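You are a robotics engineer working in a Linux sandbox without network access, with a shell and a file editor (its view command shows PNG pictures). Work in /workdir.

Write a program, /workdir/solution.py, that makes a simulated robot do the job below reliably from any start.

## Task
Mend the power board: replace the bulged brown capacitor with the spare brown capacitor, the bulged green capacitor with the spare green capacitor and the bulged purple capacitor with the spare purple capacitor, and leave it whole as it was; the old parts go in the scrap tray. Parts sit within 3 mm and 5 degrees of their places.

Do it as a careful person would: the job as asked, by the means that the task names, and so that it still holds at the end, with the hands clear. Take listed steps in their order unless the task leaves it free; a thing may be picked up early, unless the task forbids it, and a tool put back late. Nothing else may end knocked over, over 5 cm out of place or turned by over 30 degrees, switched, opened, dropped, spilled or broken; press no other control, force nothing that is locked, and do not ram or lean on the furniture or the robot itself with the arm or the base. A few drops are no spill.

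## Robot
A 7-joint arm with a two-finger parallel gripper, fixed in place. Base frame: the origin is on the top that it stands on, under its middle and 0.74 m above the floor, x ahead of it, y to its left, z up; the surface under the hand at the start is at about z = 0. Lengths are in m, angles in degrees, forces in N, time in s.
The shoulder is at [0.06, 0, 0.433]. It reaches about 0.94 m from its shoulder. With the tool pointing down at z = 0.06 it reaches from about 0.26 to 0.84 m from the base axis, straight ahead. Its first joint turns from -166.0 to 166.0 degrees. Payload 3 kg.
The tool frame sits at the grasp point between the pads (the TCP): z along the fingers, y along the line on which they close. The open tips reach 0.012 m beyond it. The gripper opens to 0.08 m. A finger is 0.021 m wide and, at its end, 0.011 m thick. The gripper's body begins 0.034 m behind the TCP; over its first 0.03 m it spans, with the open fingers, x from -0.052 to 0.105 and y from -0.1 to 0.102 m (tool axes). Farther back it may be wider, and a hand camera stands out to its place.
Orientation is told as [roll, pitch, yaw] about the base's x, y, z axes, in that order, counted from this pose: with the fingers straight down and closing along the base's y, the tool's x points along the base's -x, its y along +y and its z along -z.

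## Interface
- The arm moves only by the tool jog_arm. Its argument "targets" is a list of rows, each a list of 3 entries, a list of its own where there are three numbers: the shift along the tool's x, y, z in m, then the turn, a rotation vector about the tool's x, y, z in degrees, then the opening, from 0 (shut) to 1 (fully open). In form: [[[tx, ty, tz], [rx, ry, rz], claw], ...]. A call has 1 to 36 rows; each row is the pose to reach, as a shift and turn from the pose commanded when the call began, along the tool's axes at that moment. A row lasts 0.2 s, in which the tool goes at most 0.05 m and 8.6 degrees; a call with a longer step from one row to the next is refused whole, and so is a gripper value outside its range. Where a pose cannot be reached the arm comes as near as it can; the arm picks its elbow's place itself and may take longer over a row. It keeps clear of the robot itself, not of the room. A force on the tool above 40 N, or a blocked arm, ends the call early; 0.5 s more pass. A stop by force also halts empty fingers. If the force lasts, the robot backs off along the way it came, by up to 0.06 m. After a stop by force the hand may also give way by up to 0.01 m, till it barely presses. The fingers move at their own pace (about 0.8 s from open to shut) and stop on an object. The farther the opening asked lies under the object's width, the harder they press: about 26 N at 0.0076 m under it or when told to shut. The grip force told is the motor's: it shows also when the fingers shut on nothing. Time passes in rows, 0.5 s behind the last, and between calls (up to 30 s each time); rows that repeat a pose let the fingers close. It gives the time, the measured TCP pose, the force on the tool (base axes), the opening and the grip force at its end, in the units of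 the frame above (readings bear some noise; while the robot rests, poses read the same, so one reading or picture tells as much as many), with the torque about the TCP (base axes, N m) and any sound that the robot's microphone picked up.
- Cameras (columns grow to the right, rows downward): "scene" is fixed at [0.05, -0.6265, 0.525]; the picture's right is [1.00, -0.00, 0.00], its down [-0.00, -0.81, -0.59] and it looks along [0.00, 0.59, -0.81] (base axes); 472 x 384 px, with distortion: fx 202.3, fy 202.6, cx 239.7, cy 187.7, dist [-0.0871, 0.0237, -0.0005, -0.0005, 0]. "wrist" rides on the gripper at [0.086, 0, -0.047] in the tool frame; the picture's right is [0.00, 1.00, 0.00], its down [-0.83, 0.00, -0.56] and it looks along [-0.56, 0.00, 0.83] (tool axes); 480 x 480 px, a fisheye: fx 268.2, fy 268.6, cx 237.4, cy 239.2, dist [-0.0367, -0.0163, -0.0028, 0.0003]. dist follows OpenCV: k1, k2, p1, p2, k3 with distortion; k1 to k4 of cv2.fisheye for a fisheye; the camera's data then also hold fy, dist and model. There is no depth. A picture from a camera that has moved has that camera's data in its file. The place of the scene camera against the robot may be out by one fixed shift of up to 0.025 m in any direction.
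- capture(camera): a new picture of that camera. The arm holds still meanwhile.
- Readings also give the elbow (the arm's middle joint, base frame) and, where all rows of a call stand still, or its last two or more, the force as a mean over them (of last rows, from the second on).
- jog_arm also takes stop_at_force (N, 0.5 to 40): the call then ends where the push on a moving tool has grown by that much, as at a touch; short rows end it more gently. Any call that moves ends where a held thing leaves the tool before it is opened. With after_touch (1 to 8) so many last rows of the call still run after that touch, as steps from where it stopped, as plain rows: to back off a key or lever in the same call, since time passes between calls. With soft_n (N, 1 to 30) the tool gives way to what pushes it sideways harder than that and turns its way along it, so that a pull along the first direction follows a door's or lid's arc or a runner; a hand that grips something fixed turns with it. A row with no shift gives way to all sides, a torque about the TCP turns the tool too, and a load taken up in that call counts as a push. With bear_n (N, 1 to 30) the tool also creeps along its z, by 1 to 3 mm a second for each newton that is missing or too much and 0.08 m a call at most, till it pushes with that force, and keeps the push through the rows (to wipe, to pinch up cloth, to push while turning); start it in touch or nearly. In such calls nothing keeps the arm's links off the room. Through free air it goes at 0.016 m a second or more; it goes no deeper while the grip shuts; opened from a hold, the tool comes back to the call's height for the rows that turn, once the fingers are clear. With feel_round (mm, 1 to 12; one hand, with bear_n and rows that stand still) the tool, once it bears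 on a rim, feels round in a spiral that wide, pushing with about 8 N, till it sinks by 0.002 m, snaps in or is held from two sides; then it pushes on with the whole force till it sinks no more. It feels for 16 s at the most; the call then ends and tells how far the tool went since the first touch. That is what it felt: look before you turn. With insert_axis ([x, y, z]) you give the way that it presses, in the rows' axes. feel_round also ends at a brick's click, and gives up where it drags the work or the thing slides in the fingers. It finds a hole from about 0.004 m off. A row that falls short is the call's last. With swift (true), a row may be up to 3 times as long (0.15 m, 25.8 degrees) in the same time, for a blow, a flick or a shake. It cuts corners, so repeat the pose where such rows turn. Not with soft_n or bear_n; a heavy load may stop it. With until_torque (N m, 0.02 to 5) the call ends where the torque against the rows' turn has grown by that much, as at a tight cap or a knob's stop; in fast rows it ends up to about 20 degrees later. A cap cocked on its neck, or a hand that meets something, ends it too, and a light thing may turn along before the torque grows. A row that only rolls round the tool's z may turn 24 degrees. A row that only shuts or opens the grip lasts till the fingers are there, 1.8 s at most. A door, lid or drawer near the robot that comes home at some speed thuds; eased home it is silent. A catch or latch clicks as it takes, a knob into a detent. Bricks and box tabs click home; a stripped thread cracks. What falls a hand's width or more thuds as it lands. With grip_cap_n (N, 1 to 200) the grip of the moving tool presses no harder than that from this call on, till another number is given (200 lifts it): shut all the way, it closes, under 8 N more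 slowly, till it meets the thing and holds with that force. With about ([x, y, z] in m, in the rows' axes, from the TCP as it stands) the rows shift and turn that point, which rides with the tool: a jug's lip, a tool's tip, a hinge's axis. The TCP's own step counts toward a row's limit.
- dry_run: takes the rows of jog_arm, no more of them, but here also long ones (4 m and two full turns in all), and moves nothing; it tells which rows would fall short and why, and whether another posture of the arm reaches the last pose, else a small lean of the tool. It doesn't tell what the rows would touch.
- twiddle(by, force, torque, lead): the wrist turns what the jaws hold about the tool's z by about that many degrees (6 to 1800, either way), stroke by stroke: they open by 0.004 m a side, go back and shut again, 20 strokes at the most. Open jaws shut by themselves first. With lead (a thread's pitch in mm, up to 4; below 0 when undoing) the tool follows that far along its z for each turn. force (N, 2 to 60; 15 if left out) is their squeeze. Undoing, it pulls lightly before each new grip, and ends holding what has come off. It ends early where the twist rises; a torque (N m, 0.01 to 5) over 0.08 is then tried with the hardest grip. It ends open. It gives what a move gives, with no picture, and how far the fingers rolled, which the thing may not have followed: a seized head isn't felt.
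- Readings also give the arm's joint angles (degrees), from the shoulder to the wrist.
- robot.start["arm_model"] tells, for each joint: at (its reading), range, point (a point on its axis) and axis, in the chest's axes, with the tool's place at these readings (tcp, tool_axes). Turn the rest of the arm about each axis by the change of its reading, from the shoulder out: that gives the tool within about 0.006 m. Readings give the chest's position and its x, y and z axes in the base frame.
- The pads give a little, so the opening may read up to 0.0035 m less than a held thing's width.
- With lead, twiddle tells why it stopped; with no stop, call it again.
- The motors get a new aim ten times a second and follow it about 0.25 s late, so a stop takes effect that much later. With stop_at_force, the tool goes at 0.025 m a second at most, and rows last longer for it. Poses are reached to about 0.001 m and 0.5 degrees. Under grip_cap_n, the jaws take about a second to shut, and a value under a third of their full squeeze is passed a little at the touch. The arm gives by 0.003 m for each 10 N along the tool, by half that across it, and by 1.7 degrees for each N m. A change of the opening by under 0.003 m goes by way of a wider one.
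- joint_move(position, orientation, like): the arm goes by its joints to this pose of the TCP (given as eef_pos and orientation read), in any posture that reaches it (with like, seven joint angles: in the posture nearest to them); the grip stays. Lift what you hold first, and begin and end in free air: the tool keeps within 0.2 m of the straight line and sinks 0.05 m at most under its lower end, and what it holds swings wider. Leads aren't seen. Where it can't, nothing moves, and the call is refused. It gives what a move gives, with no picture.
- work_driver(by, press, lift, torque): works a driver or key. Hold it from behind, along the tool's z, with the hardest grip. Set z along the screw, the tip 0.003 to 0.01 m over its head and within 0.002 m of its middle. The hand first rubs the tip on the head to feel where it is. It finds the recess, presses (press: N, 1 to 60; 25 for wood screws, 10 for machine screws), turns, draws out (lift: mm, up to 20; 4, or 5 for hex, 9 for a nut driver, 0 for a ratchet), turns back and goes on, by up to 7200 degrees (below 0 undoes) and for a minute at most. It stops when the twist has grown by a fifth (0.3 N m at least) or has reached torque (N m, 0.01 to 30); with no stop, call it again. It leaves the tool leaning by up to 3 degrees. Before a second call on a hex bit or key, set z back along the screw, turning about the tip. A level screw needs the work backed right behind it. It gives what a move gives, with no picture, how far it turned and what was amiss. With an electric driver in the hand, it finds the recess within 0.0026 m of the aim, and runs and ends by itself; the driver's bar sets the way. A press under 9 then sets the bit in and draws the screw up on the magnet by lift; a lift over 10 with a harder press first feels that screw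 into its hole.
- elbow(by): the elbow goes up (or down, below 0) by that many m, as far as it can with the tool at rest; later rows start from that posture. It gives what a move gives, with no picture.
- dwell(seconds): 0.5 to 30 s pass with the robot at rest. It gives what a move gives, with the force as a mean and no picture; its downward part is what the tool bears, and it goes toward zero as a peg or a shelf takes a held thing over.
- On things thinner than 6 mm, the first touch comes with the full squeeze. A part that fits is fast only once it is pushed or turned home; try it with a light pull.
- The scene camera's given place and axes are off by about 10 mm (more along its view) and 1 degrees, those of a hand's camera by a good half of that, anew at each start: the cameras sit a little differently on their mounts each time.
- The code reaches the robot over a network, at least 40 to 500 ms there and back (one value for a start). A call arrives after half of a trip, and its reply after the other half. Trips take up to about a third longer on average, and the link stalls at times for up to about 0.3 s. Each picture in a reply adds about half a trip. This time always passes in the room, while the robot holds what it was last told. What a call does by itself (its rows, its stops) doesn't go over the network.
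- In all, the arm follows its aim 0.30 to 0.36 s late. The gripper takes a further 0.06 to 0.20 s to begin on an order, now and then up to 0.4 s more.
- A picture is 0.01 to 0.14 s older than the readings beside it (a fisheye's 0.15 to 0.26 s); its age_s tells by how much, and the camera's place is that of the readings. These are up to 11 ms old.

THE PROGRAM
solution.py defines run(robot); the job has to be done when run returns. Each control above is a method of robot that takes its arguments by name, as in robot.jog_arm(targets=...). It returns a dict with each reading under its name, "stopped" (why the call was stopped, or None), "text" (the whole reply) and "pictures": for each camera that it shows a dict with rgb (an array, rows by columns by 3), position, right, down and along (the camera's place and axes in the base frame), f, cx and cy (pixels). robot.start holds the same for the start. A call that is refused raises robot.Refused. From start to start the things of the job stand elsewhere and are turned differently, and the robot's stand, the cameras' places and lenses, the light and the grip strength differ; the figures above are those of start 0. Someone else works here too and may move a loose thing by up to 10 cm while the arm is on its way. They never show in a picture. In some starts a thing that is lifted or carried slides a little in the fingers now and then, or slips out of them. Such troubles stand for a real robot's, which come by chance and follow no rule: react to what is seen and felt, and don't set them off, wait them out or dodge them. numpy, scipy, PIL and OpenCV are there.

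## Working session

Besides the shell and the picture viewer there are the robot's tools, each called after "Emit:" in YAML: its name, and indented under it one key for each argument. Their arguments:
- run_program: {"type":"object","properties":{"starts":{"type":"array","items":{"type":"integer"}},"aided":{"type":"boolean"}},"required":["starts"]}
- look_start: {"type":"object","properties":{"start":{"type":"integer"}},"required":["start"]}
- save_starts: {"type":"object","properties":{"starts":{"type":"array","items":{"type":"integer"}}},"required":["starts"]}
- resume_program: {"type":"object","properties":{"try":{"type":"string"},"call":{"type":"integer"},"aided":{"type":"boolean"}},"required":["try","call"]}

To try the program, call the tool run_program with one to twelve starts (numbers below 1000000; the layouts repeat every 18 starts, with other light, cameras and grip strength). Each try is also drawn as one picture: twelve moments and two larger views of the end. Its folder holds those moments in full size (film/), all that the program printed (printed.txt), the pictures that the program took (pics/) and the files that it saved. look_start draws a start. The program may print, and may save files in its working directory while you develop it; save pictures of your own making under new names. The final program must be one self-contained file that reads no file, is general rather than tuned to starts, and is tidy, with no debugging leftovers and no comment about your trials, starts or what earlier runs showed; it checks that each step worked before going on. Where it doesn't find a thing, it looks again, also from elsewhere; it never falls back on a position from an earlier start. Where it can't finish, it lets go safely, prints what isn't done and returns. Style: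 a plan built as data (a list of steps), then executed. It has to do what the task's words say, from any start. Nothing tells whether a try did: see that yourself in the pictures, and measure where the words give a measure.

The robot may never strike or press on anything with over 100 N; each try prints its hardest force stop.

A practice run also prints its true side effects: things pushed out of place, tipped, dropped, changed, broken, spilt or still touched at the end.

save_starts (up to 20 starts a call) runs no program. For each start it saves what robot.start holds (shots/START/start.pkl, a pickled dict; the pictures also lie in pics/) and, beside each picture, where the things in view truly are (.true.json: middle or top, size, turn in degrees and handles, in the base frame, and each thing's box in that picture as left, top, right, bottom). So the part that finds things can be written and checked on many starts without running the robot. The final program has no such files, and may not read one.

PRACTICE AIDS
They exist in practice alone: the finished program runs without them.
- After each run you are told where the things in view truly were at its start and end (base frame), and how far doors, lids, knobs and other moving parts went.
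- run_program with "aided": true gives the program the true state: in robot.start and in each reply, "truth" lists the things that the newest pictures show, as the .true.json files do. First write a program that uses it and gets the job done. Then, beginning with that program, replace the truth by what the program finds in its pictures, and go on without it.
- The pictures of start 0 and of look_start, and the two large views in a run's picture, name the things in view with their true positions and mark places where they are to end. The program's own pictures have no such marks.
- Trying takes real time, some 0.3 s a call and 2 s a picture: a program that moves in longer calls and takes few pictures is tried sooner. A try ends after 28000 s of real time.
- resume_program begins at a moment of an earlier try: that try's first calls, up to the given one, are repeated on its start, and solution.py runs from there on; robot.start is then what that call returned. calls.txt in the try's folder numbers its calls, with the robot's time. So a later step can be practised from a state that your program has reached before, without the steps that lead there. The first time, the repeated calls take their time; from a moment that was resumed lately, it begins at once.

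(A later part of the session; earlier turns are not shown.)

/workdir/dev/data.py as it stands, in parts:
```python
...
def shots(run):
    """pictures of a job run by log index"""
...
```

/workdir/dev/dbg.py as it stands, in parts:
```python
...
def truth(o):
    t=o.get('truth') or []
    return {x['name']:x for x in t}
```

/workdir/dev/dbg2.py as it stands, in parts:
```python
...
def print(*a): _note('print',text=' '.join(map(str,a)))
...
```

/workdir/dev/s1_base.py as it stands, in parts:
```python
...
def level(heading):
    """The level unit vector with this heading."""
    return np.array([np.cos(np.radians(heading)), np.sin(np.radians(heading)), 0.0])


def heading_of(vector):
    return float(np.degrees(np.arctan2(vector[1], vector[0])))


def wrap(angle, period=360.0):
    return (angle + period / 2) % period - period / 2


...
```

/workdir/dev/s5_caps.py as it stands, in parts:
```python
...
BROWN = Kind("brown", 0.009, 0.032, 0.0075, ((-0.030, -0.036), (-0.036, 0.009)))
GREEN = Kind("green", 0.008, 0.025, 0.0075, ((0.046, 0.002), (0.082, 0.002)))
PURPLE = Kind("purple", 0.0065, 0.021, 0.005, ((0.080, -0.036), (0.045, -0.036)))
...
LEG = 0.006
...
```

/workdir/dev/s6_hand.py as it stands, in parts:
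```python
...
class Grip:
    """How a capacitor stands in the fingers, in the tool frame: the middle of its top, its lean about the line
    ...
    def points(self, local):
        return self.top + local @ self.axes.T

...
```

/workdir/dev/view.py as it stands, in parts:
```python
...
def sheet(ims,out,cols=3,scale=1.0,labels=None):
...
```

Emit:
run_program:
  starts: [8,0,1,2,3,4]
  aided: true

```text
start 8: the program ran to its end; ended at 1126 s after 527 calls; force stops 0; side effects: none; picture: runs/022_start8/film.png
truly, at the start (base frame, m): dead power board middle [0.31, 0.024, 0.031], turned 34.0 degrees; spare brown capacitor middle [0.586, -0.118, 0.009], turned -59.0 degrees; spare green capacitor middle [0.531, -0.127, 0.008], turned -117.0 degrees; spare purple capacitor middle [0.709, -0.033, 0.007], turned 149.0 degrees; bulged brown capacitor middle [0.305, -0.022, 0.045], turned 34.0 degrees; bulged green capacitor middle [0.348, 0.051, 0.041], turned 34.0 degrees; bulged purple capacitor middle [0.397, 0.038, 0.039], turned 34.0 degrees; scrap top [0.569, 0.096, 0.004], turned 7.0 degrees; spares tray middle [0.574, -0.042, 0.007], turned 4.0 degrees; scrap tray middle [0.569, 0.096, 0.014], turned 7.0 degrees
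truly, at the end (base frame, m): dead power board middle [0.305, 0.021, 0.031], turned 33.0 degrees; spare brown capacitor middle [0.299, -0.025, 0.043], turned 33.0 degrees; spare green capacitor middle [0.342, 0.048, 0.04], turned 33.0 degrees; spare purple capacitor middle [0.391, 0.035, 0.038], turned 33.0 degrees; bulged brown capacitor middle [0.569, 0.101, 0.013], turned -58.0 degrees; bulged green capacitor middle [0.605, 0.072, 0.012], turned -180.0 degrees; bulged purple capacitor middle [0.53, 0.087, 0.01], turned 167.0 degrees; scrap top [0.569, 0.096, 0.004], turned 7.0 degrees; scrap tray middle [0.569, 0.096, 0.014], turned 7.0 degrees; spares tray middle [0.574, -0.042, 0.007], turned 3.0 degrees; orange plug middle [0.216, 0.278, 0.009], turned 0.0 degrees; red plug middle [0.181, 0.278, 0.009], turned 0.0 degrees; repair leaflet middle [0.472, 0.327, 0.133], turned -4.0 degrees; purple plug middle [0.146, 0.278, 0.009], turned 0.0 degrees; pink plug middle [0.111, 0.278, 0.009], turned 0.0 degrees; orange lead middle [0.216, 0.391, 0.006]
12 of 12 cpu 157 ['the legs of the spare brown capacitor do not go in', 'the legs of the spare green capacitor do not go in']

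start 0: the program ran to its end; ended at 482 s after 225 calls; force stops 0; side effects: rc new brown on the floor; picture: runs/022_start0/film.png
truly, at the start (base frame, m): dead power board middle [0.132, -0.31, 0.031], turned -88.0 degrees; spare brown capacitor middle [-0.025, -0.457, 0.009], turned 95.0 degrees; spare green capacitor middle [0.081, -0.522, 0.008], turned -114.0 degrees; spare purple capacitor middle [0.057, -0.653, 0.006], turned 5.0 degrees; bulged brown capacitor middle [0.095, -0.282, 0.045], turned -88.0 degrees; bulged green capacitor middle [0.136, -0.356, 0.041], turned -88.0 degrees; bulged purple capacitor middle [0.099, -0.392, 0.039], turned -88.0 degrees; scrap top [0.168, -0.542, 0.004], turned -92.0 degrees; repair leaflet middle [0.417, -0.479, 0.133], turned -80.0 degrees; orange plug middle [0.328, -0.216, 0.009], turned -90.0 degrees; red plug middle [0.328, -0.181, 0.009], turned -90.0 degrees; orange lead middle [0.441, -0.216, 0.006]; red lead middle [0.441, -0.181, 0.006]; purple plug middle [0.328, -0.146, 0.009], turned -90.0 degrees; purple lead middle [0.441, -0.146, 0.006]; pink plug middle [0.328, -0.111, 0.009], turned -90.0 degrees
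truly, at the end (base frame, m): dead power board middle [0.132, -0.31, 0.031], turned -88.0 degrees; spare green capacitor middle [0.081, -0.522, 0.008], turned -114.0 degrees; spare purple capacitor middle [0.057, -0.653, 0.006], turned 5.0 degrees; bulged brown capacitor middle [0.175, -0.578, 0.013], turned -152.0 degrees; bulged green capacitor middle [0.136, -0.356, 0.041], turned -88.0 degrees; bulged purple capacitor middle [0.099, -0.392, 0.039], turned -88.0 degrees; scrap top [0.168, -0.542, 0.004], turned -92.0 degrees; orange plug middle [0.328, -0.216, 0.009], turned -90.0 degrees; red plug middle [0.328, -0.181, 0.009], turned -90.0 degrees; purple plug middle [0.328, -0.146, 0.009], turned -90.0 degrees; pink plug middle [0.328, -0.111, 0.009], turned -90.0 degrees; white plug middle [0.328, -0.076, 0.009], turned -90.0 degrees; scrap tray middle [0.168, -0.542, 0.014], turned -92.0 degrees; green plug middle [0.328, -0.041, 0.009], turned -90.0 degrees; orange lead middle [0.441, -0.216, 0.006]; red lead middle [0.441, -0.181, 0.006]
6 of 12 cpu 188 ['the spare brown capacitor has not stayed at the edge', 'there is no room to grasp the brown capacitor', 'there is no room to grasp the brown capacitor', 'there is no room to grasp the brown capacitor', 'there is no room to grasp the brown capacitor', 'there is no room to grasp the brown capacitor', 'there is no room to grasp the brown capacitor', 'Not done: seat the spare brown capacitor; put the bulged green capacitor in the scrap tray; seat the spare green capacitor; put the bulged purple capacitor in the scrap tray; seat the spare purple capacitor; check the mended board']

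start 1: the program ran to its end; ended at 504 s after 230 calls; force stops 0; side effects: none; picture: runs/022_start1/film.png
truly, at the start (base frame, m): dead power board middle [0.276, 0.129, 0.031], turned 22.0 degrees; spare brown capacitor middle [0.607, 0.282, 0.009], turned -49.0 degrees; spare green capacitor middle [0.524, 0.257, 0.008], turned 29.0 degrees; spare purple capacitor middle [0.587, 0.34, 0.006], turned -93.0 degrees; bulged brown capacitor middle [0.262, 0.084, 0.045], turned 22.0 degrees; bulged green capacitor middle [0.318, 0.148, 0.041], turned 22.0 degrees; bulged purple capacitor middle [0.364, 0.125, 0.039], turned 22.0 degrees; scrap top [0.418, 0.41, 0.004], turned 36.0 degrees; repair leaflet middle [0.169, 0.516, 0.133], turned 40.0 degrees; dusting brush middle [0.351, 0.681, 0.065], turned -135.0 degrees; dust blower middle [0.404, 0.635, 0.059], turned -135.0 degrees; scrap tray middle [0.418, 0.41, 0.014], turned 36.0 degrees; orange plug middle [0.027, 0.279, 0.009], turned 45.0 degrees; screen spray middle [0.401, 0.73, 0.062], turned 45.0 degrees; swab tube middle [0.454, 0.684, 0.047], turned 45.0 degrees; red plug middle [0.002, 0.254, 0.009], turned 45.0 degrees
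truly, at the end (base frame, m): dead power board middle [0.276, 0.129, 0.031], turned 22.0 degrees; spare brown capacitor middle [0.301, -0.02, 0.009], turned -135.0 degrees; spare green capacitor middle [0.524, 0.257, 0.008], turned 29.0 degrees; spare purple capacitor middle [0.587, 0.34, 0.006], turned -93.0 degrees; bulged brown capacitor middle [0.416, 0.394, 0.013], turned -14.0 degrees; bulged green capacitor middle [0.318, 0.148, 0.041], turned 22.0 degrees; bulged purple capacitor middle [0.364, 0.125, 0.039], turned 22.0 degrees; scrap top [0.418, 0.411, 0.004], turned 36.0 degrees; spares tray middle [0.505, 0.344, 0.007], turned 50.0 degrees
6 of 12 cpu 84 ['the holes for the brown capacitor do not show', 'the foam has moved', 'the holes for the brown capacitor do not show', 'the foam has moved', 'the holes for the brown capacitor do not show', 'the foam has moved', 'the holes for the brown capacitor do not show', 'Not done: seat the spare brown capacitor; put the bulged green capacitor in the scrap tray; seat the spare green capacitor; put the bulged purple capacitor in the scrap tray; seat the spare purple capacitor; check the mended board']

start 2: the program ran to its end; ended at 287 s after 215 calls; force stops 0; side effects: none; picture: runs/022_start2/film.png
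truly, at the start (base frame, m): dead power board middle [0.304, -0.003, 0.031], turned -19.0 degrees; spare brown capacitor middle [0.698, -0.089, 0.009], turned 180.0 degrees; spare green capacitor middle [0.484, -0.149, 0.023], turned -55.0 degrees; spare purple capacitor middle [0.632, -0.053, 0.006], turned -173.0 degrees; bulged brown capacitor middle [0.264, -0.028, 0.045], turned -19.0 degrees; bulged green capacitor middle [0.349, -0.016, 0.041], turned -19.0 degrees; bulged purple capacitor middle [0.368, -0.063, 0.039], turned -19.0 degrees; scrap top [0.57, 0.069, 0.004], turned -24.0 degrees; repair leaflet middle [0.472, 0.301, 0.133], turned -5.0 degrees; scrap tray middle [0.57, 0.069, 0.014], turned -24.0 degrees; dust blower middle [0.735, 0.213, 0.059], turned 180.0 degrees; dusting brush middle [0.73, 0.283, 0.065], turned 180.0 degrees; spares tray middle [0.552, -0.136, 0.007], turned 6.0 degrees; swab tube middle [0.805, 0.213, 0.047], turned 0.0 degrees; orange plug middle [0.216, 0.228, 0.009], turned 0.0 degrees
truly, at the end (base frame, m): dead power board middle [0.304, -0.003, 0.031], turned -19.0 degrees; spare brown capacitor middle [0.202, -0.173, 0.009], turned -180.0 degrees; spare green capacitor middle [0.484, -0.149, 0.023], turned -55.0 degrees; spare purple capacitor middle [0.632, -0.053, 0.006], turned -173.0 degrees; bulged brown capacitor middle [0.56, 0.086, 0.013], turned -149.0 degrees; bulged green capacitor middle [0.349, -0.016, 0.041], turned -19.0 degrees; bulged purple capacitor middle [0.368, -0.063, 0.039], turned -19.0 degrees; scrap top [0.57, 0.069, 0.004], turned -24.0 degrees; spares tray middle [0.552, -0.136, 0.007], turned 6.0 degrees; orange plug middle [0.216, 0.228, 0.009], turned 0.0 degrees
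6 of 12 cpu 87 ['the arm finds no clear way there', 'the arm finds no clear way there', 'the arm finds no clear way there', 'the arm finds no clear way there', 'the arm finds no clear way there', 'the arm finds no clear way there', 'the arm finds no clear way there', 'Not done: seat the spare brown capacitor; put the bulged green capacitor in the scrap tray; seat the spare green capacitor; put the bulged purple capacitor in the scrap tray; seat the spare purple capacitor; check the mended board']

start 3: the program ran to its end; ended at 460 s after 237 calls; force stops 0; side effects: none; picture: runs/022_start3/film.png
truly, at the start (base frame, m): dead power board middle [0.233, -0.183, 0.031], turned -46.0 degrees; spare brown capacitor middle [0.2, -0.361, 0.009], turned -30.0 degrees; spare green capacitor middle [0.034, -0.301, 0.008], turned 129.0 degrees; spare purple capacitor middle [0.276, -0.518, 0.006], turned 17.0 degrees; bulged brown capacitor middle [0.186, -0.186, 0.045], turned -46.0 degrees; bulged green capacitor middle [0.267, -0.215, 0.041], turned -46.0 degrees; bulged purple capacitor middle [0.263, -0.265, 0.039], turned -46.0 degrees; scrap top [0.417, -0.323, 0.004], turned -49.0 degrees; spares tray middle [0.339, -0.46, 0.007], turned -48.0 degrees; scrap tray middle [0.417, -0.323, 0.014], turned -49.0 degrees; dust blower middle [0.635, -0.334, 0.059], turned 135.0 degrees; repair leaflet middle [0.505, -0.105, 0.133], turned -49.0 degrees
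truly, at the end (base frame, m): dead power board middle [0.233, -0.183, 0.031], turned -46.0 degrees; spare brown capacitor middle [0.088, -0.362, 0.009], turned 135.0 degrees; spare purple capacitor middle [0.255, -0.53, 0.007], turned -150.0 degrees; bulged brown capacitor middle [0.448, -0.339, 0.013], turned 74.0 degrees; bulged green capacitor middle [0.267, -0.215, 0.041], turned -46.0 degrees; bulged purple capacitor middle [0.263, -0.265, 0.039], turned -46.0 degrees; scrap top [0.417, -0.323, 0.004], turned -49.0 degrees; spares tray middle [0.303, -0.518, 0.007], turned -49.0 degrees; scrap tray middle [0.417, -0.323, 0.014], turned -49.0 degrees
6 of 12 cpu 88 ['the holes for the brown capacitor do not show', 'the holes for the brown capacitor do not show', 'the foam has moved', 'the holes for the brown capacitor do not show', 'the foam has moved', 'the holes for the brown capacitor do not show', 'the holes for the brown capacitor do not show', 'Not done: seat the spare brown capacitor; put the bulged green capacitor in the scrap tray; seat the spare green capacitor; put the bulged purple capacitor in the scrap tray; seat the spare purple capacitor; check the mended board']

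start 4: the program ran to its end; ended at 2003 s after 888 calls; force stops 0; side effects: none; picture: runs/022_start4/film.png
truly, at the start (base frame, m): dead power board middle [0.304, -0.046, 0.031], turned 8.0 degrees; spare brown capacitor middle [0.464, 0.087, 0.009], turned -92.0 degrees; spare green capacitor middle [0.538, -0.181, 0.008], turned -151.0 degrees; spare purple capacitor middle [0.458, -0.186, 0.006], turned 157.0 degrees; bulged brown capacitor middle [0.279, -0.085, 0.045], turned 8.0 degrees; bulged green capacitor middle [0.349, -0.038, 0.041], turned 8.0 degrees; bulged purple capacitor middle [0.388, -0.071, 0.039], turned 8.0 degrees; scrap top [0.569, 0.054, 0.004], turned -1.0 degrees; repair leaflet middle [0.478, 0.262, 0.133], turned 8.0 degrees; scrap tray middle [0.569, 0.054, 0.014], turned -1.0 degrees; dust blower middle [0.735, 0.213, 0.059], turned 180.0 degrees; dusting brush middle [0.73, 0.283, 0.065], turned 180.0 degrees; spares tray middle [0.603, -0.078, 0.007], turned 4.0 degrees; swab tube middle [0.805, 0.213, 0.047], turned 0.0 degrees; screen spray middle [0.8, 0.283, 0.062], turned 0.0 degrees; orange plug middle [0.216, 0.228, 0.009], turned 0.0 degrees
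truly, at the end (base frame, m): dead power board middle [0.301, -0.047, 0.031], turned 7.0 degrees; spare brown capacitor middle [0.275, -0.087, 0.043], turned 7.0 degrees; spare green capacitor middle [0.347, -0.04, 0.04], turned 7.0 degrees; spare purple capacitor middle [0.385, -0.074, 0.038], turned 6.0 degrees; bulged brown capacitor middle [0.57, 0.048, 0.013], turned 118.0 degrees; bulged green capacitor middle [0.536, 0.091, 0.012], turned -47.0 degrees; bulged purple capacitor middle [0.537, 0.047, 0.01], turned -23.0 degrees; scrap top [0.569, 0.054, 0.004], turned -1.0 degrees; scrap tray middle [0.569, 0.054, 0.014], turned -1.0 degrees; orange plug middle [0.216, 0.228, 0.009], turned 0.0 degrees; spares tray middle [0.623, -0.051, 0.007], turned 5.0 degrees; repair leaflet middle [0.478, 0.262, 0.133], turned 8.0 degrees; red plug middle [0.181, 0.228, 0.009], turned 0.0 degrees; purple plug middle [0.146, 0.228, 0.009], turned 0.0 degrees; pink plug middle [0.111, 0.228, 0.009], turned 0.0 degrees; orange lead middle [0.216, 0.341, 0.006]
11 of 12 cpu 271 ['the tray has moved', 'the tray has moved', 'the holes for the green capacitor do not show', 'the legs of the spare purple capacitor do not go in', 'the legs of the spare purple capacitor do not go in', 'the legs of the spare purple capacitor do not go in', 'the legs of the spare purple capacitor do not go in', 'the legs of the spare purple capacitor do not go in', 'the new purple capacitor does not look seated', 'the new purple capacitor does not look seated', 'the new purple capacitor does not look seated', 'the new purple capacitor does not look seated', 'the new purple capacitor does not look seated', 'the new purple capacitor does not look seated', 'the new purple capacitor does not look seated',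 'Not done: check the mended board']
```

```bash
cd /workdir/dev; python tr.py 022_start8 150 800 -q | cut -c1-190 | head -150
```

```text
150     fit_can (can(brown [ 439.3 -131.4    9. ] -90) 0.775)
159     locate_grip (grip([-4.4  0.5 -2.4] l-0.8 r0.0) 0.57)
160     find_roll (grip([-4.4  0.5 -2.4] l-0.8 r-4.2) 0.856)
161 == turn_spare_for_socket (brown)
162 == seat_spare (brown)
163 == plug (board ((-0.03 -0.036)) (180))
168 joint_move REFUSED it found no way there; nothing moved
174     locate_grip (grip([-4.7  0.4 -2.3] l-0.9 r-4.2) 0.561)
175     find_roll (grip([-4.7  0.4 -2.3] l-0.9 r-4.7) 0.872)
179     locate_grip (grip([-5.1  0.5 -2. ] l-0.6 r-4.7) 0.519)
180     find_roll (grip([-5.1  0.5 -2. ] l-0.6 r-4.8) 0.862)
181     find_holes ([305.5 -22.6  29.8] 0.769)
182 == push_in (([301.2 -25.4  59.8] (3, 3)))
190     locate_grip (grip([-6.3  0.2 -1.6] l-3.5 r-4.8) 0.523)
191     find_roll (grip([-6.3  0.2 -1.6] l-3.5 r-6.4) 0.89)
192     find_holes ([305.5 -22.7  29.8] 0.705)
193 == push_in (([299.8 -25.8  60.6] (3, 3)))
201     locate_grip (grip([-5.7  0.5 -1.8] l-6.3 r-6.4) 0.541)
202     find_roll (grip([-5.7  0.5 -1.8] l-6.3 r-7.1) 0.915)
203     find_holes ([305.2 -22.5  29.8] 0.791)
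204 == push_in (([300.5 -25.9  60.6] (3, 3)))
212     locate_grip (grip([-5.5  0.6 -2. ] l-5.3 r-7.1) 0.553)
213     find_roll (grip([-5.5  0.6 -2. ] l-5.3 r-7.1) 0.902)
214     find_holes ([305.4 -22.6  29.8] 0.78)
215 == push_in (([300.3 -25.2  60.3] (3, 3)))
223     locate_grip (grip([-4.3  0.5 -2.4] l-14.1 r-7.1) 0.538)
224     find_roll (grip([-4.3  0.5 -2.4] l-14.1 r-8.5) 0.919)
225     find_holes ([305.6 -22.6  29.8] 0.795)
226 == push_in (([302.  -25.7  60.5] (3, 3)))
234     locate_grip (grip([-5.5  0.2 -1.8] l-15.7 r-8.5) 0.544)
235     find_roll (grip([-5.5  0.2 -1.8] l-15.7 r-8.9) 0.922)
236     find_holes ([305.3 -22.3  29.8] 0.878)
237 == push_in (([299.8 -23.9  61.5] (3, 3)))
243 == put_down ()
250 >>> the legs of the spare brown capacitor do not go in
251 == recover ()
254 == take_spare (brown)
255 == pick_up ((spare brown))
256 == inspect ((spare brown) [ 379.6 -130.1   12.3])
263     fit_can (can(brown [ 378.9 -131.7   10.1] 89) 0.844)
270     fit_can (can(brown [ 379.2 -131.8   10.1] -90) 0.703)
275 == stand_spare_up (brown)
276 == lay_at_edge ()
287     fit_can (can(brown [ 380.5 -131.     9. ] -90) 0.708)
288 == take_by_top ((spare brown))
297     fit_can (can(brown [ 380.8 -131.6    9. ] -90) 0.778)
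306     locate_grip (grip([-4.7  0.5 -1.8] l-0.0 r0.0) 0.548)
307     find_roll (grip([-4.7  0.5 -1.8] l-0.0 r80.1) 0.84)
308 == turn_spare_for_socket (brown)
309 == seat_spare (brown)
310 == plug (board ((-0.03 -0.036)) (180))
318     locate_grip (grip([-6.8  0.2 -0.6] l1.6 r80.1) 0.539)
319     find_roll (grip([-6.8  0.2 -0.6] l1.6 r79.8) 0.839)
323     locate_grip (grip([-7.2  0.2 -0.4] l1.8 r79.8) 0.537)
324     find_roll (grip([-7.2  0.2 -0.4] l1.8 r79.6) 0.845)
325     find_holes ([304.6 -21.8  29.8] 0.857)
326 == push_in (([307.6 -28.3  61.2] (3, 3)))
329   c232 t517 jog_a {'bear_n': 10, 'feel_round': 3} [306.9 -26.5  60.1] [  0  -2 114] F [-0.6  1.   0.2] op16.6 snap stopped in row 3: it sank and bears again, or is held from two sides; 
334     lid_at (0.00104 0.521)
335 >>> Done: seat the spare brown capacitor
336 == take_out_old (green)
345   c245 t541 jog_a  [348.2  50.3  65.1] [   0    0 -146] F [ 0.8 -0.7  0.3] op14.8 pop 
349     find_holes ([347.1  51.5  29.8] 0.894)
350 == scrap_old (green)
362 == inspect ((bulged green) [604.4  88.   31. ])
369     fit_can (can(green [604.9  70.5  12.4] 89) 0.721)
371 >>> Done: put the bulged green capacitor in the scrap tray
372 == take_spare (green)
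373 == pick_up ((spare green))
379     fit_can (can(green [ 533.5 -128.3    7.6] -27) 0.806)
384 == stand_spare_up (green)
385 == lay_at_edge ()
396     fit_can (can(green [ 409.7 -134.9    8. ] -90) 0.812)
397 == take_by_top ((spare green))
406     fit_can (can(green [ 409.7 -133.8    8. ] -91) 0.764)
415     locate_grip (grip([-5.5  0.5 -2.2] l-0.0 r0.0) 0.575)
416     find_roll (grip([-5.5  0.5 -2.2] l-0.0 r-6.6) 0.864)
417 == turn_spare_for_socket (green)
418 == seat_spare (green)
419 == plug (board ((0.046 0.002)) (180))
427     locate_grip (grip([-6.3  0.5 -1.7] l0.1 r-6.6) 0.525)
428     find_roll (grip([-6.3  0.5 -1.7] l0.1 r-7.3) 0.84)
432     locate_grip (grip([-6.6  0.5 -1.5] l0.1 r-7.3) 0.534)
433     find_roll (grip([-6.6  0.5 -1.5] l0.1 r-7.4) 0.841)
434     find_holes ([347.1  51.1  29.8] 0.692)
435 == push_in (([341.3  47.8  53.2] (3, 3)))
443     locate_grip (grip([-6.8  0.5 -2.2] l0.1 r-7.4) 0.566)
444     find_roll (grip([-6.8  0.5 -2.2] l0.1 r-8.1) 0.864)
445     find_holes ([347.6  51.1  29.8] 0.797)
446 == push_in (([341.6  47.8  52.6] (3, 3)))
454     locate_grip (grip([-7.   0.3 -2.9] l0.9 r-8.1) 0.557)
455     find_roll (grip([-7.   0.3 -2.9] l0.9 r-10.0) 0.871)
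456     find_holes ([347.2  50.9  29.8] 0.76)
457 == push_in (([341.2  47.3  51.8] (3, 3)))
460   c327 t721 jog_a {'bear_n': 10, 'feel_round': 3} [338.7  49.3  56.6] [ 0  0 27] F [0.2 0.  1.2] op15.0  stopped in row 3: it sank and bears again, or is held from two sides; 
465     locate_grip (grip([-6.8  0.5 -3.1] l-6.8 r-10.0) 0.545)
466     find_roll (grip([-6.8  0.5 -3.1] l-6.8 r-9.0) 0.907)
467     find_holes ([347.7  50.6  29.8] 0.812)
468 == push_in (([341.1  47.8  52.5] (3, 3)))
476     locate_grip (grip([-7.4  0.1 -2.7] l-7.4 r-9.0) 0.476)
477     find_roll (grip([-7.4  0.1 -2.7] l-7.4 r-9.0) 0.907)
478     find_holes ([347.5  51.4  29.8] 0.738)
479 == push_in (([341.2  47.   53.1] (3, 3)))
487     locate_grip (grip([-7.9  0.5 -2.8] l-11.1 r-9.0) 0.51)
488     find_roll (grip([-7.9  0.5 -2.8] l-11.1 r-7.0) 0.943)
489     find_holes ([347.9  51.3  29.8] 0.791)
490 == push_in (([340.1  48.4  53.6] (3, 3)))
496 == put_down ()
505 >>> the legs of the spare green capacitor do not go in
506 == recover ()
509 == take_spare (green)
510 == pick_up ((spare green))
511 == inspect ((spare green) [ 379.6 -130.1   12.3])
518     fit_can (can(green [ 379.2 -136.6    8.5] 90) 0.858)
525     fit_can (can(green [ 379.3 -137.3    8.5] -89) 0.81)
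530 == stand_spare_up (green)
531 == lay_at_edge ()
542     fit_can (can(green [ 379.8 -134.5    8. ] -91) 0.804)
543 == take_by_top ((spare green))
552     fit_can (can(green [ 379.6 -133.6    8. ] -90) 0.76)
561     locate_grip (grip([-5.3  0.4 -2.6] l-0.1 r0.0) 0.565)
562     find_roll (grip([-5.3  0.4 -2.6] l-0.1 r79.3) 0.864)
563 == turn_spare_for_socket (green)
564 == stand_in_foam ()
568     find_holes ([573.7 -41.7  13. ] 0.414)
569     find_holes ([531.8 -44.3  13. ] 0.303)
570     find_holes ([615.4 -39.   13. ] 0.334)
571 == plug (foam ((0 0) (0.04 0)) (0 180))
577     locate_grip (grip([-6.2  0.2 -2.2] l0.4 r79.3) 0.588)
578     find_roll (grip([-6.2  0.2 -2.2] l0.4 r79.1) 0.866)
582     locate_grip (grip([-6.4  0.2 -2.1] l0.3 r79.1) 0.586)
583     find_roll (grip([-6.4  0.2 -2.1] l0.3 r79.2) 0.87)
584     find_holes ([615.6 -38.5  13. ] 0.513)
585 == push_in (([615.  -44.9  35.9] (3, 3)))
590 == pick_up ((spare green))
597     fit_can (can(green [614.7 -39.7  25.5] U) 0.364)
604     locate_grip (grip([-3.9  0.2 -1.1] l1.7 r0.0) 0.513)
605     find_roll (grip([-3.9  0.2 -1.1] l1.7 r149.5) 0.832)
606 == seat_spare (green)
607 == plug (board ((0.046 0.002)) (180))
614     locate_grip (grip([-3.9  0.2 -1.1] l2.2 r149.5) 0.572)
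615     find_roll (grip([-3.9  0.2 -1.1] l2.2 r149.1) 0.84)
619     locate_grip (grip([-4.1  0.2 -1. ] l2.1 r149.1) 0.59)
620     find_roll (grip([-4.1  0.2 -1. ] l2.1 r149.2) 0.839)
621     find_holes ([341.9  48.4  29.8] 0.872)
622 == push_in (([345.9  48.8  53.6] (3, 3)))
625   c440 t972 jog_a {'bear_n': 10, 'feel_round': 3} [343.7  48.2  52.4] [   0   -2 -176] F [-1.1 -0.5  0.9] op15.0 snap stopped in row 3: it sank and bears again, or is held from two sides
630     lid_at (0.000737 0.587)
631 >>> Done: seat the spare green capacitor
632 == take_out_old (purple)
```

```bash
cd /workdir/dev; cat > grips.py <<'E'
from data import *
def samples(runs):
    for run in runs:
        G=shots(run); L=G.log; last=None; pics=[]
        for i,(n,k,o) in enumerate(L):
            if n=='note' and k.get('name')=='find_roll':
                ids=[a[1] for a in k['args'][0]]; g=k['value'][0]; e=L[i-1][1]['args'][1]
                p=G[ids[-1]]; t=p.truth.get(f"spare {g['kind']} capacitor")
                yield run,i,p,t,g,e
E
cat > t.py <<'E'
from grips import *
for run,i,p,t,g,e in samples(['022_start8']):
    if t is None: print(i,'none'); continue
    if i<170: print(t)
    c=(np.array(t['centre'])-p.carrier[0])@p.carrier[1]; K=dict(brown=BROWN,green=GREEN,purple=PURPLE)[g['kind']]
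    G_=Grip(K,g['top'],g['lean'],g['roll']); mc=G_.points(np.array([0,0,-(K.length+LEG)/2]))
    ax=p.carrier[1]@G_.axes
    print(i,g['kind'][:2],'true c',c*1000,'meas',mc*1000,'d',(mc-c)*1000,'tilt',t['tilt'],round(np.degrees(np.arccos(ax[2,2])),1),'yaw',t['yaw'],round(wrap(heading_of(ax[:,0])+180),1))
E
python t.py
```

```text
{'name': 'spare brown capacitor', 'centre': [0.439, -0.129, 0.051], 'size': [0.018, 0.018, 0.038], 'yaw': 178.0, 'tilt': 89, 'foot_top_z': [0.041, 0.061]}
160 br true c [-3.578 -0.239 16.803] meas [-4.61   0.519 16.557] d [-1.032  0.758 -0.246] tilt 89 89.2 yaw 178.0 -11.8
175 br true c [-2.959  0.615 16.466] meas [-4.965  0.446 16.676] d [-2.006 -0.169  0.209] tilt 1 0.2 yaw -55.0 33.7
180 br true c [-2.883 -0.124 16.466] meas [-5.264  0.46  16.988] d [-2.381  0.584  0.523] tilt 1 0.2 yaw -56.0 33.4
191 br true c [-4.109  0.447 15.456] meas [-7.523  0.19  17.388] d [-3.415 -0.257  1.931] tilt 5 3.0 yaw -55.0 34.4
202 br true c [-5.021 -0.045 15.716] meas [-7.775  0.481 17.094] d [-2.754  0.526  1.379] tilt 4 2.7 yaw -56.0 34.3
213 br true c [-4.565 -0.342 15.788] meas [-7.29   0.577 16.88 ] d [-2.725  0.918  1.093] tilt 1 1.2 yaw -57.0 32.8
224 br true c [-7.066  0.352 15.213] meas [-8.927  0.513 16.02 ] d [-1.861  0.161  0.807] tilt 9 8.8 yaw -55.0 34.4
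235 br true c [-6.632 -0.311 14.623] meas [-10.583   0.164  16.491] d [-3.95   0.475  1.867] tilt 3 1.6 yaw -56.0 33.8
307 br true c [-3.782 -0.225 17.204] meas [-4.696  0.454 17.157] d [-0.915  0.679 -0.046] tilt 90 89.9 yaw -180.0 179.9
319 br true c [-4.071  0.084 16.7  ] meas [-6.268  0.187 18.413] d [-2.197  0.104  1.713] tilt 0 1.6 yaw 33.0 33.7
324 br true c [-3.503 -0.006 16.698] meas [-6.552  0.167 18.603] d [-3.049  0.173  1.906] tilt 1 0.4 yaw 33.0 33.6
416 gr true c [-4.9   -0.319 13.598] meas [-5.456  0.536 13.314] d [-0.556  0.855 -0.284] tilt 90 90.0 yaw 179.0 -0.6
428 gr true c [-4.763  0.407 13.708] meas [-6.221  0.497 13.797] d [-1.458  0.09   0.089] tilt 0 0.1 yaw -56.0 34.1
433 gr true c [-4.048 -0.086 12.607] meas [-6.605  0.481 13.955] d [-2.557  0.568  1.348] tilt 0 0.1 yaw -56.0 33.6
444 gr true c [-4.72  -0.005 12.708] meas [-6.743  0.455 13.308] d [-2.023  0.46   0.6  ] tilt 0 0.0 yaw -56.0 33.1
455 gr true c [-4.481 -0.287 12.115] meas [-6.762  0.345 12.594] d [-2.281  0.632  0.479] tilt 0 0.7 yaw -55.0 35.4
466 gr true c [-5.386  0.247 11.275] meas [-8.658  0.47  12.268] d [-3.272  0.224  0.993] tilt 9 7.6 yaw -57.0 32.8
477 gr true c [-6.164 -0.24  11.602] meas [-9.441  0.098 12.67 ] d [-3.276  0.338  1.067] tilt 2 0.1 yaw -56.0 33.3
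488 gr true c [-6.575  0.377 10.7  ] meas [-10.894   0.491  12.457] d [-4.319  0.114  1.757] tilt 5 3.2 yaw -58.0 31.6
562 gr true c [-3.879 -0.036 12.507] meas [-5.349  0.448 12.879] d [-1.471  0.484  0.372] tilt 90 89.8 yaw -179.0 -179.7
578 gr true c [-4.602  0.175 12.468] meas [-6.108  0.221 13.299] d [-1.506  0.046  0.831] tilt 0 0.8 yaw 3.0 3.6
583 gr true c [-4.466 -0.166 12.331] meas [-6.349  0.156 13.449] d [-1.883  0.321  1.118] tilt 1 0.2 yaw 3.0 3.5
605 gr true c [-0.29   0.045 13.101] meas [-3.411  0.161 14.404] d [-3.121  0.116  1.304] tilt 0 1.6 yaw 3.0 3.9
615 gr true c [-0.353  0.365 13.115] meas [-3.286  0.196 14.431] d [-2.934 -0.169  1.316] tilt 2 0.6 yaw 33.0 33.7
620 gr true c [ 0.356  0.496 12.996] meas [-3.494  0.181 14.469] d [-3.851 -0.315  1.473] tilt 2 0.0 yaw 32.0 33.1
709 pu true c [-6.14  -0.119 11.479] meas [-6.94   0.352 11.447] d [-0.8    0.471 -0.032] tilt 90 89.8 yaw 179.0 178.9
721 pu true c [-5.919 -0.755 11.556] meas [-8.447  0.115 12.484] d [-2.528  0.871  0.928] tilt 0 0.9 yaw 33.0 33.1
726 pu true c [-6.398  0.13  11.922] meas [-9.159  0.1   12.892] d [-2.761 -0.029  0.97 ] tilt 1 0.3 yaw 33.0 32.8
```

```bash
cd /workdir/dev; cat >> grips.py <<'E'
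KK=dict(brown=BROWN,green=GREEN,purple=PURPLE)
def true_roll(p,t):
    s=level(t['yaw']+180)@p.carrier[1]; return heading_of(s)
def holds(runs):
    """groups of samples of one grasp, with the true roll from the upright ones"""
    out=[]
    for s in samples(runs):
        run,i,p,t,g,e=s
        if not e['measured']: out.append([])
        out[-1].append(s)
    for H in out:
        up=[true_roll(s[2],s[3]) for s in H if s[3] and s[3]['tilt']<20]
        yield H,(up[0] if up else None)
E
cat > t.py <<'E'
from grips import *
ims=[];lab=[]
for H,r in holds([f'022_start{n}' for n in (8,1,3,4)]):
    for run,i,p,t,g,e in H[:2]:
        ims.append(u8(p.rgb[290:400,190:290]*1.3)); lab.append(f"{run[9:]}:{i} m{g['roll']:.0f} t{r if r is None else round(r)}")
print(len(ims))
sheet(ims,'/workdir/v/a.png',8,2.0,lab)
E
python t.py
```

```text
32
```

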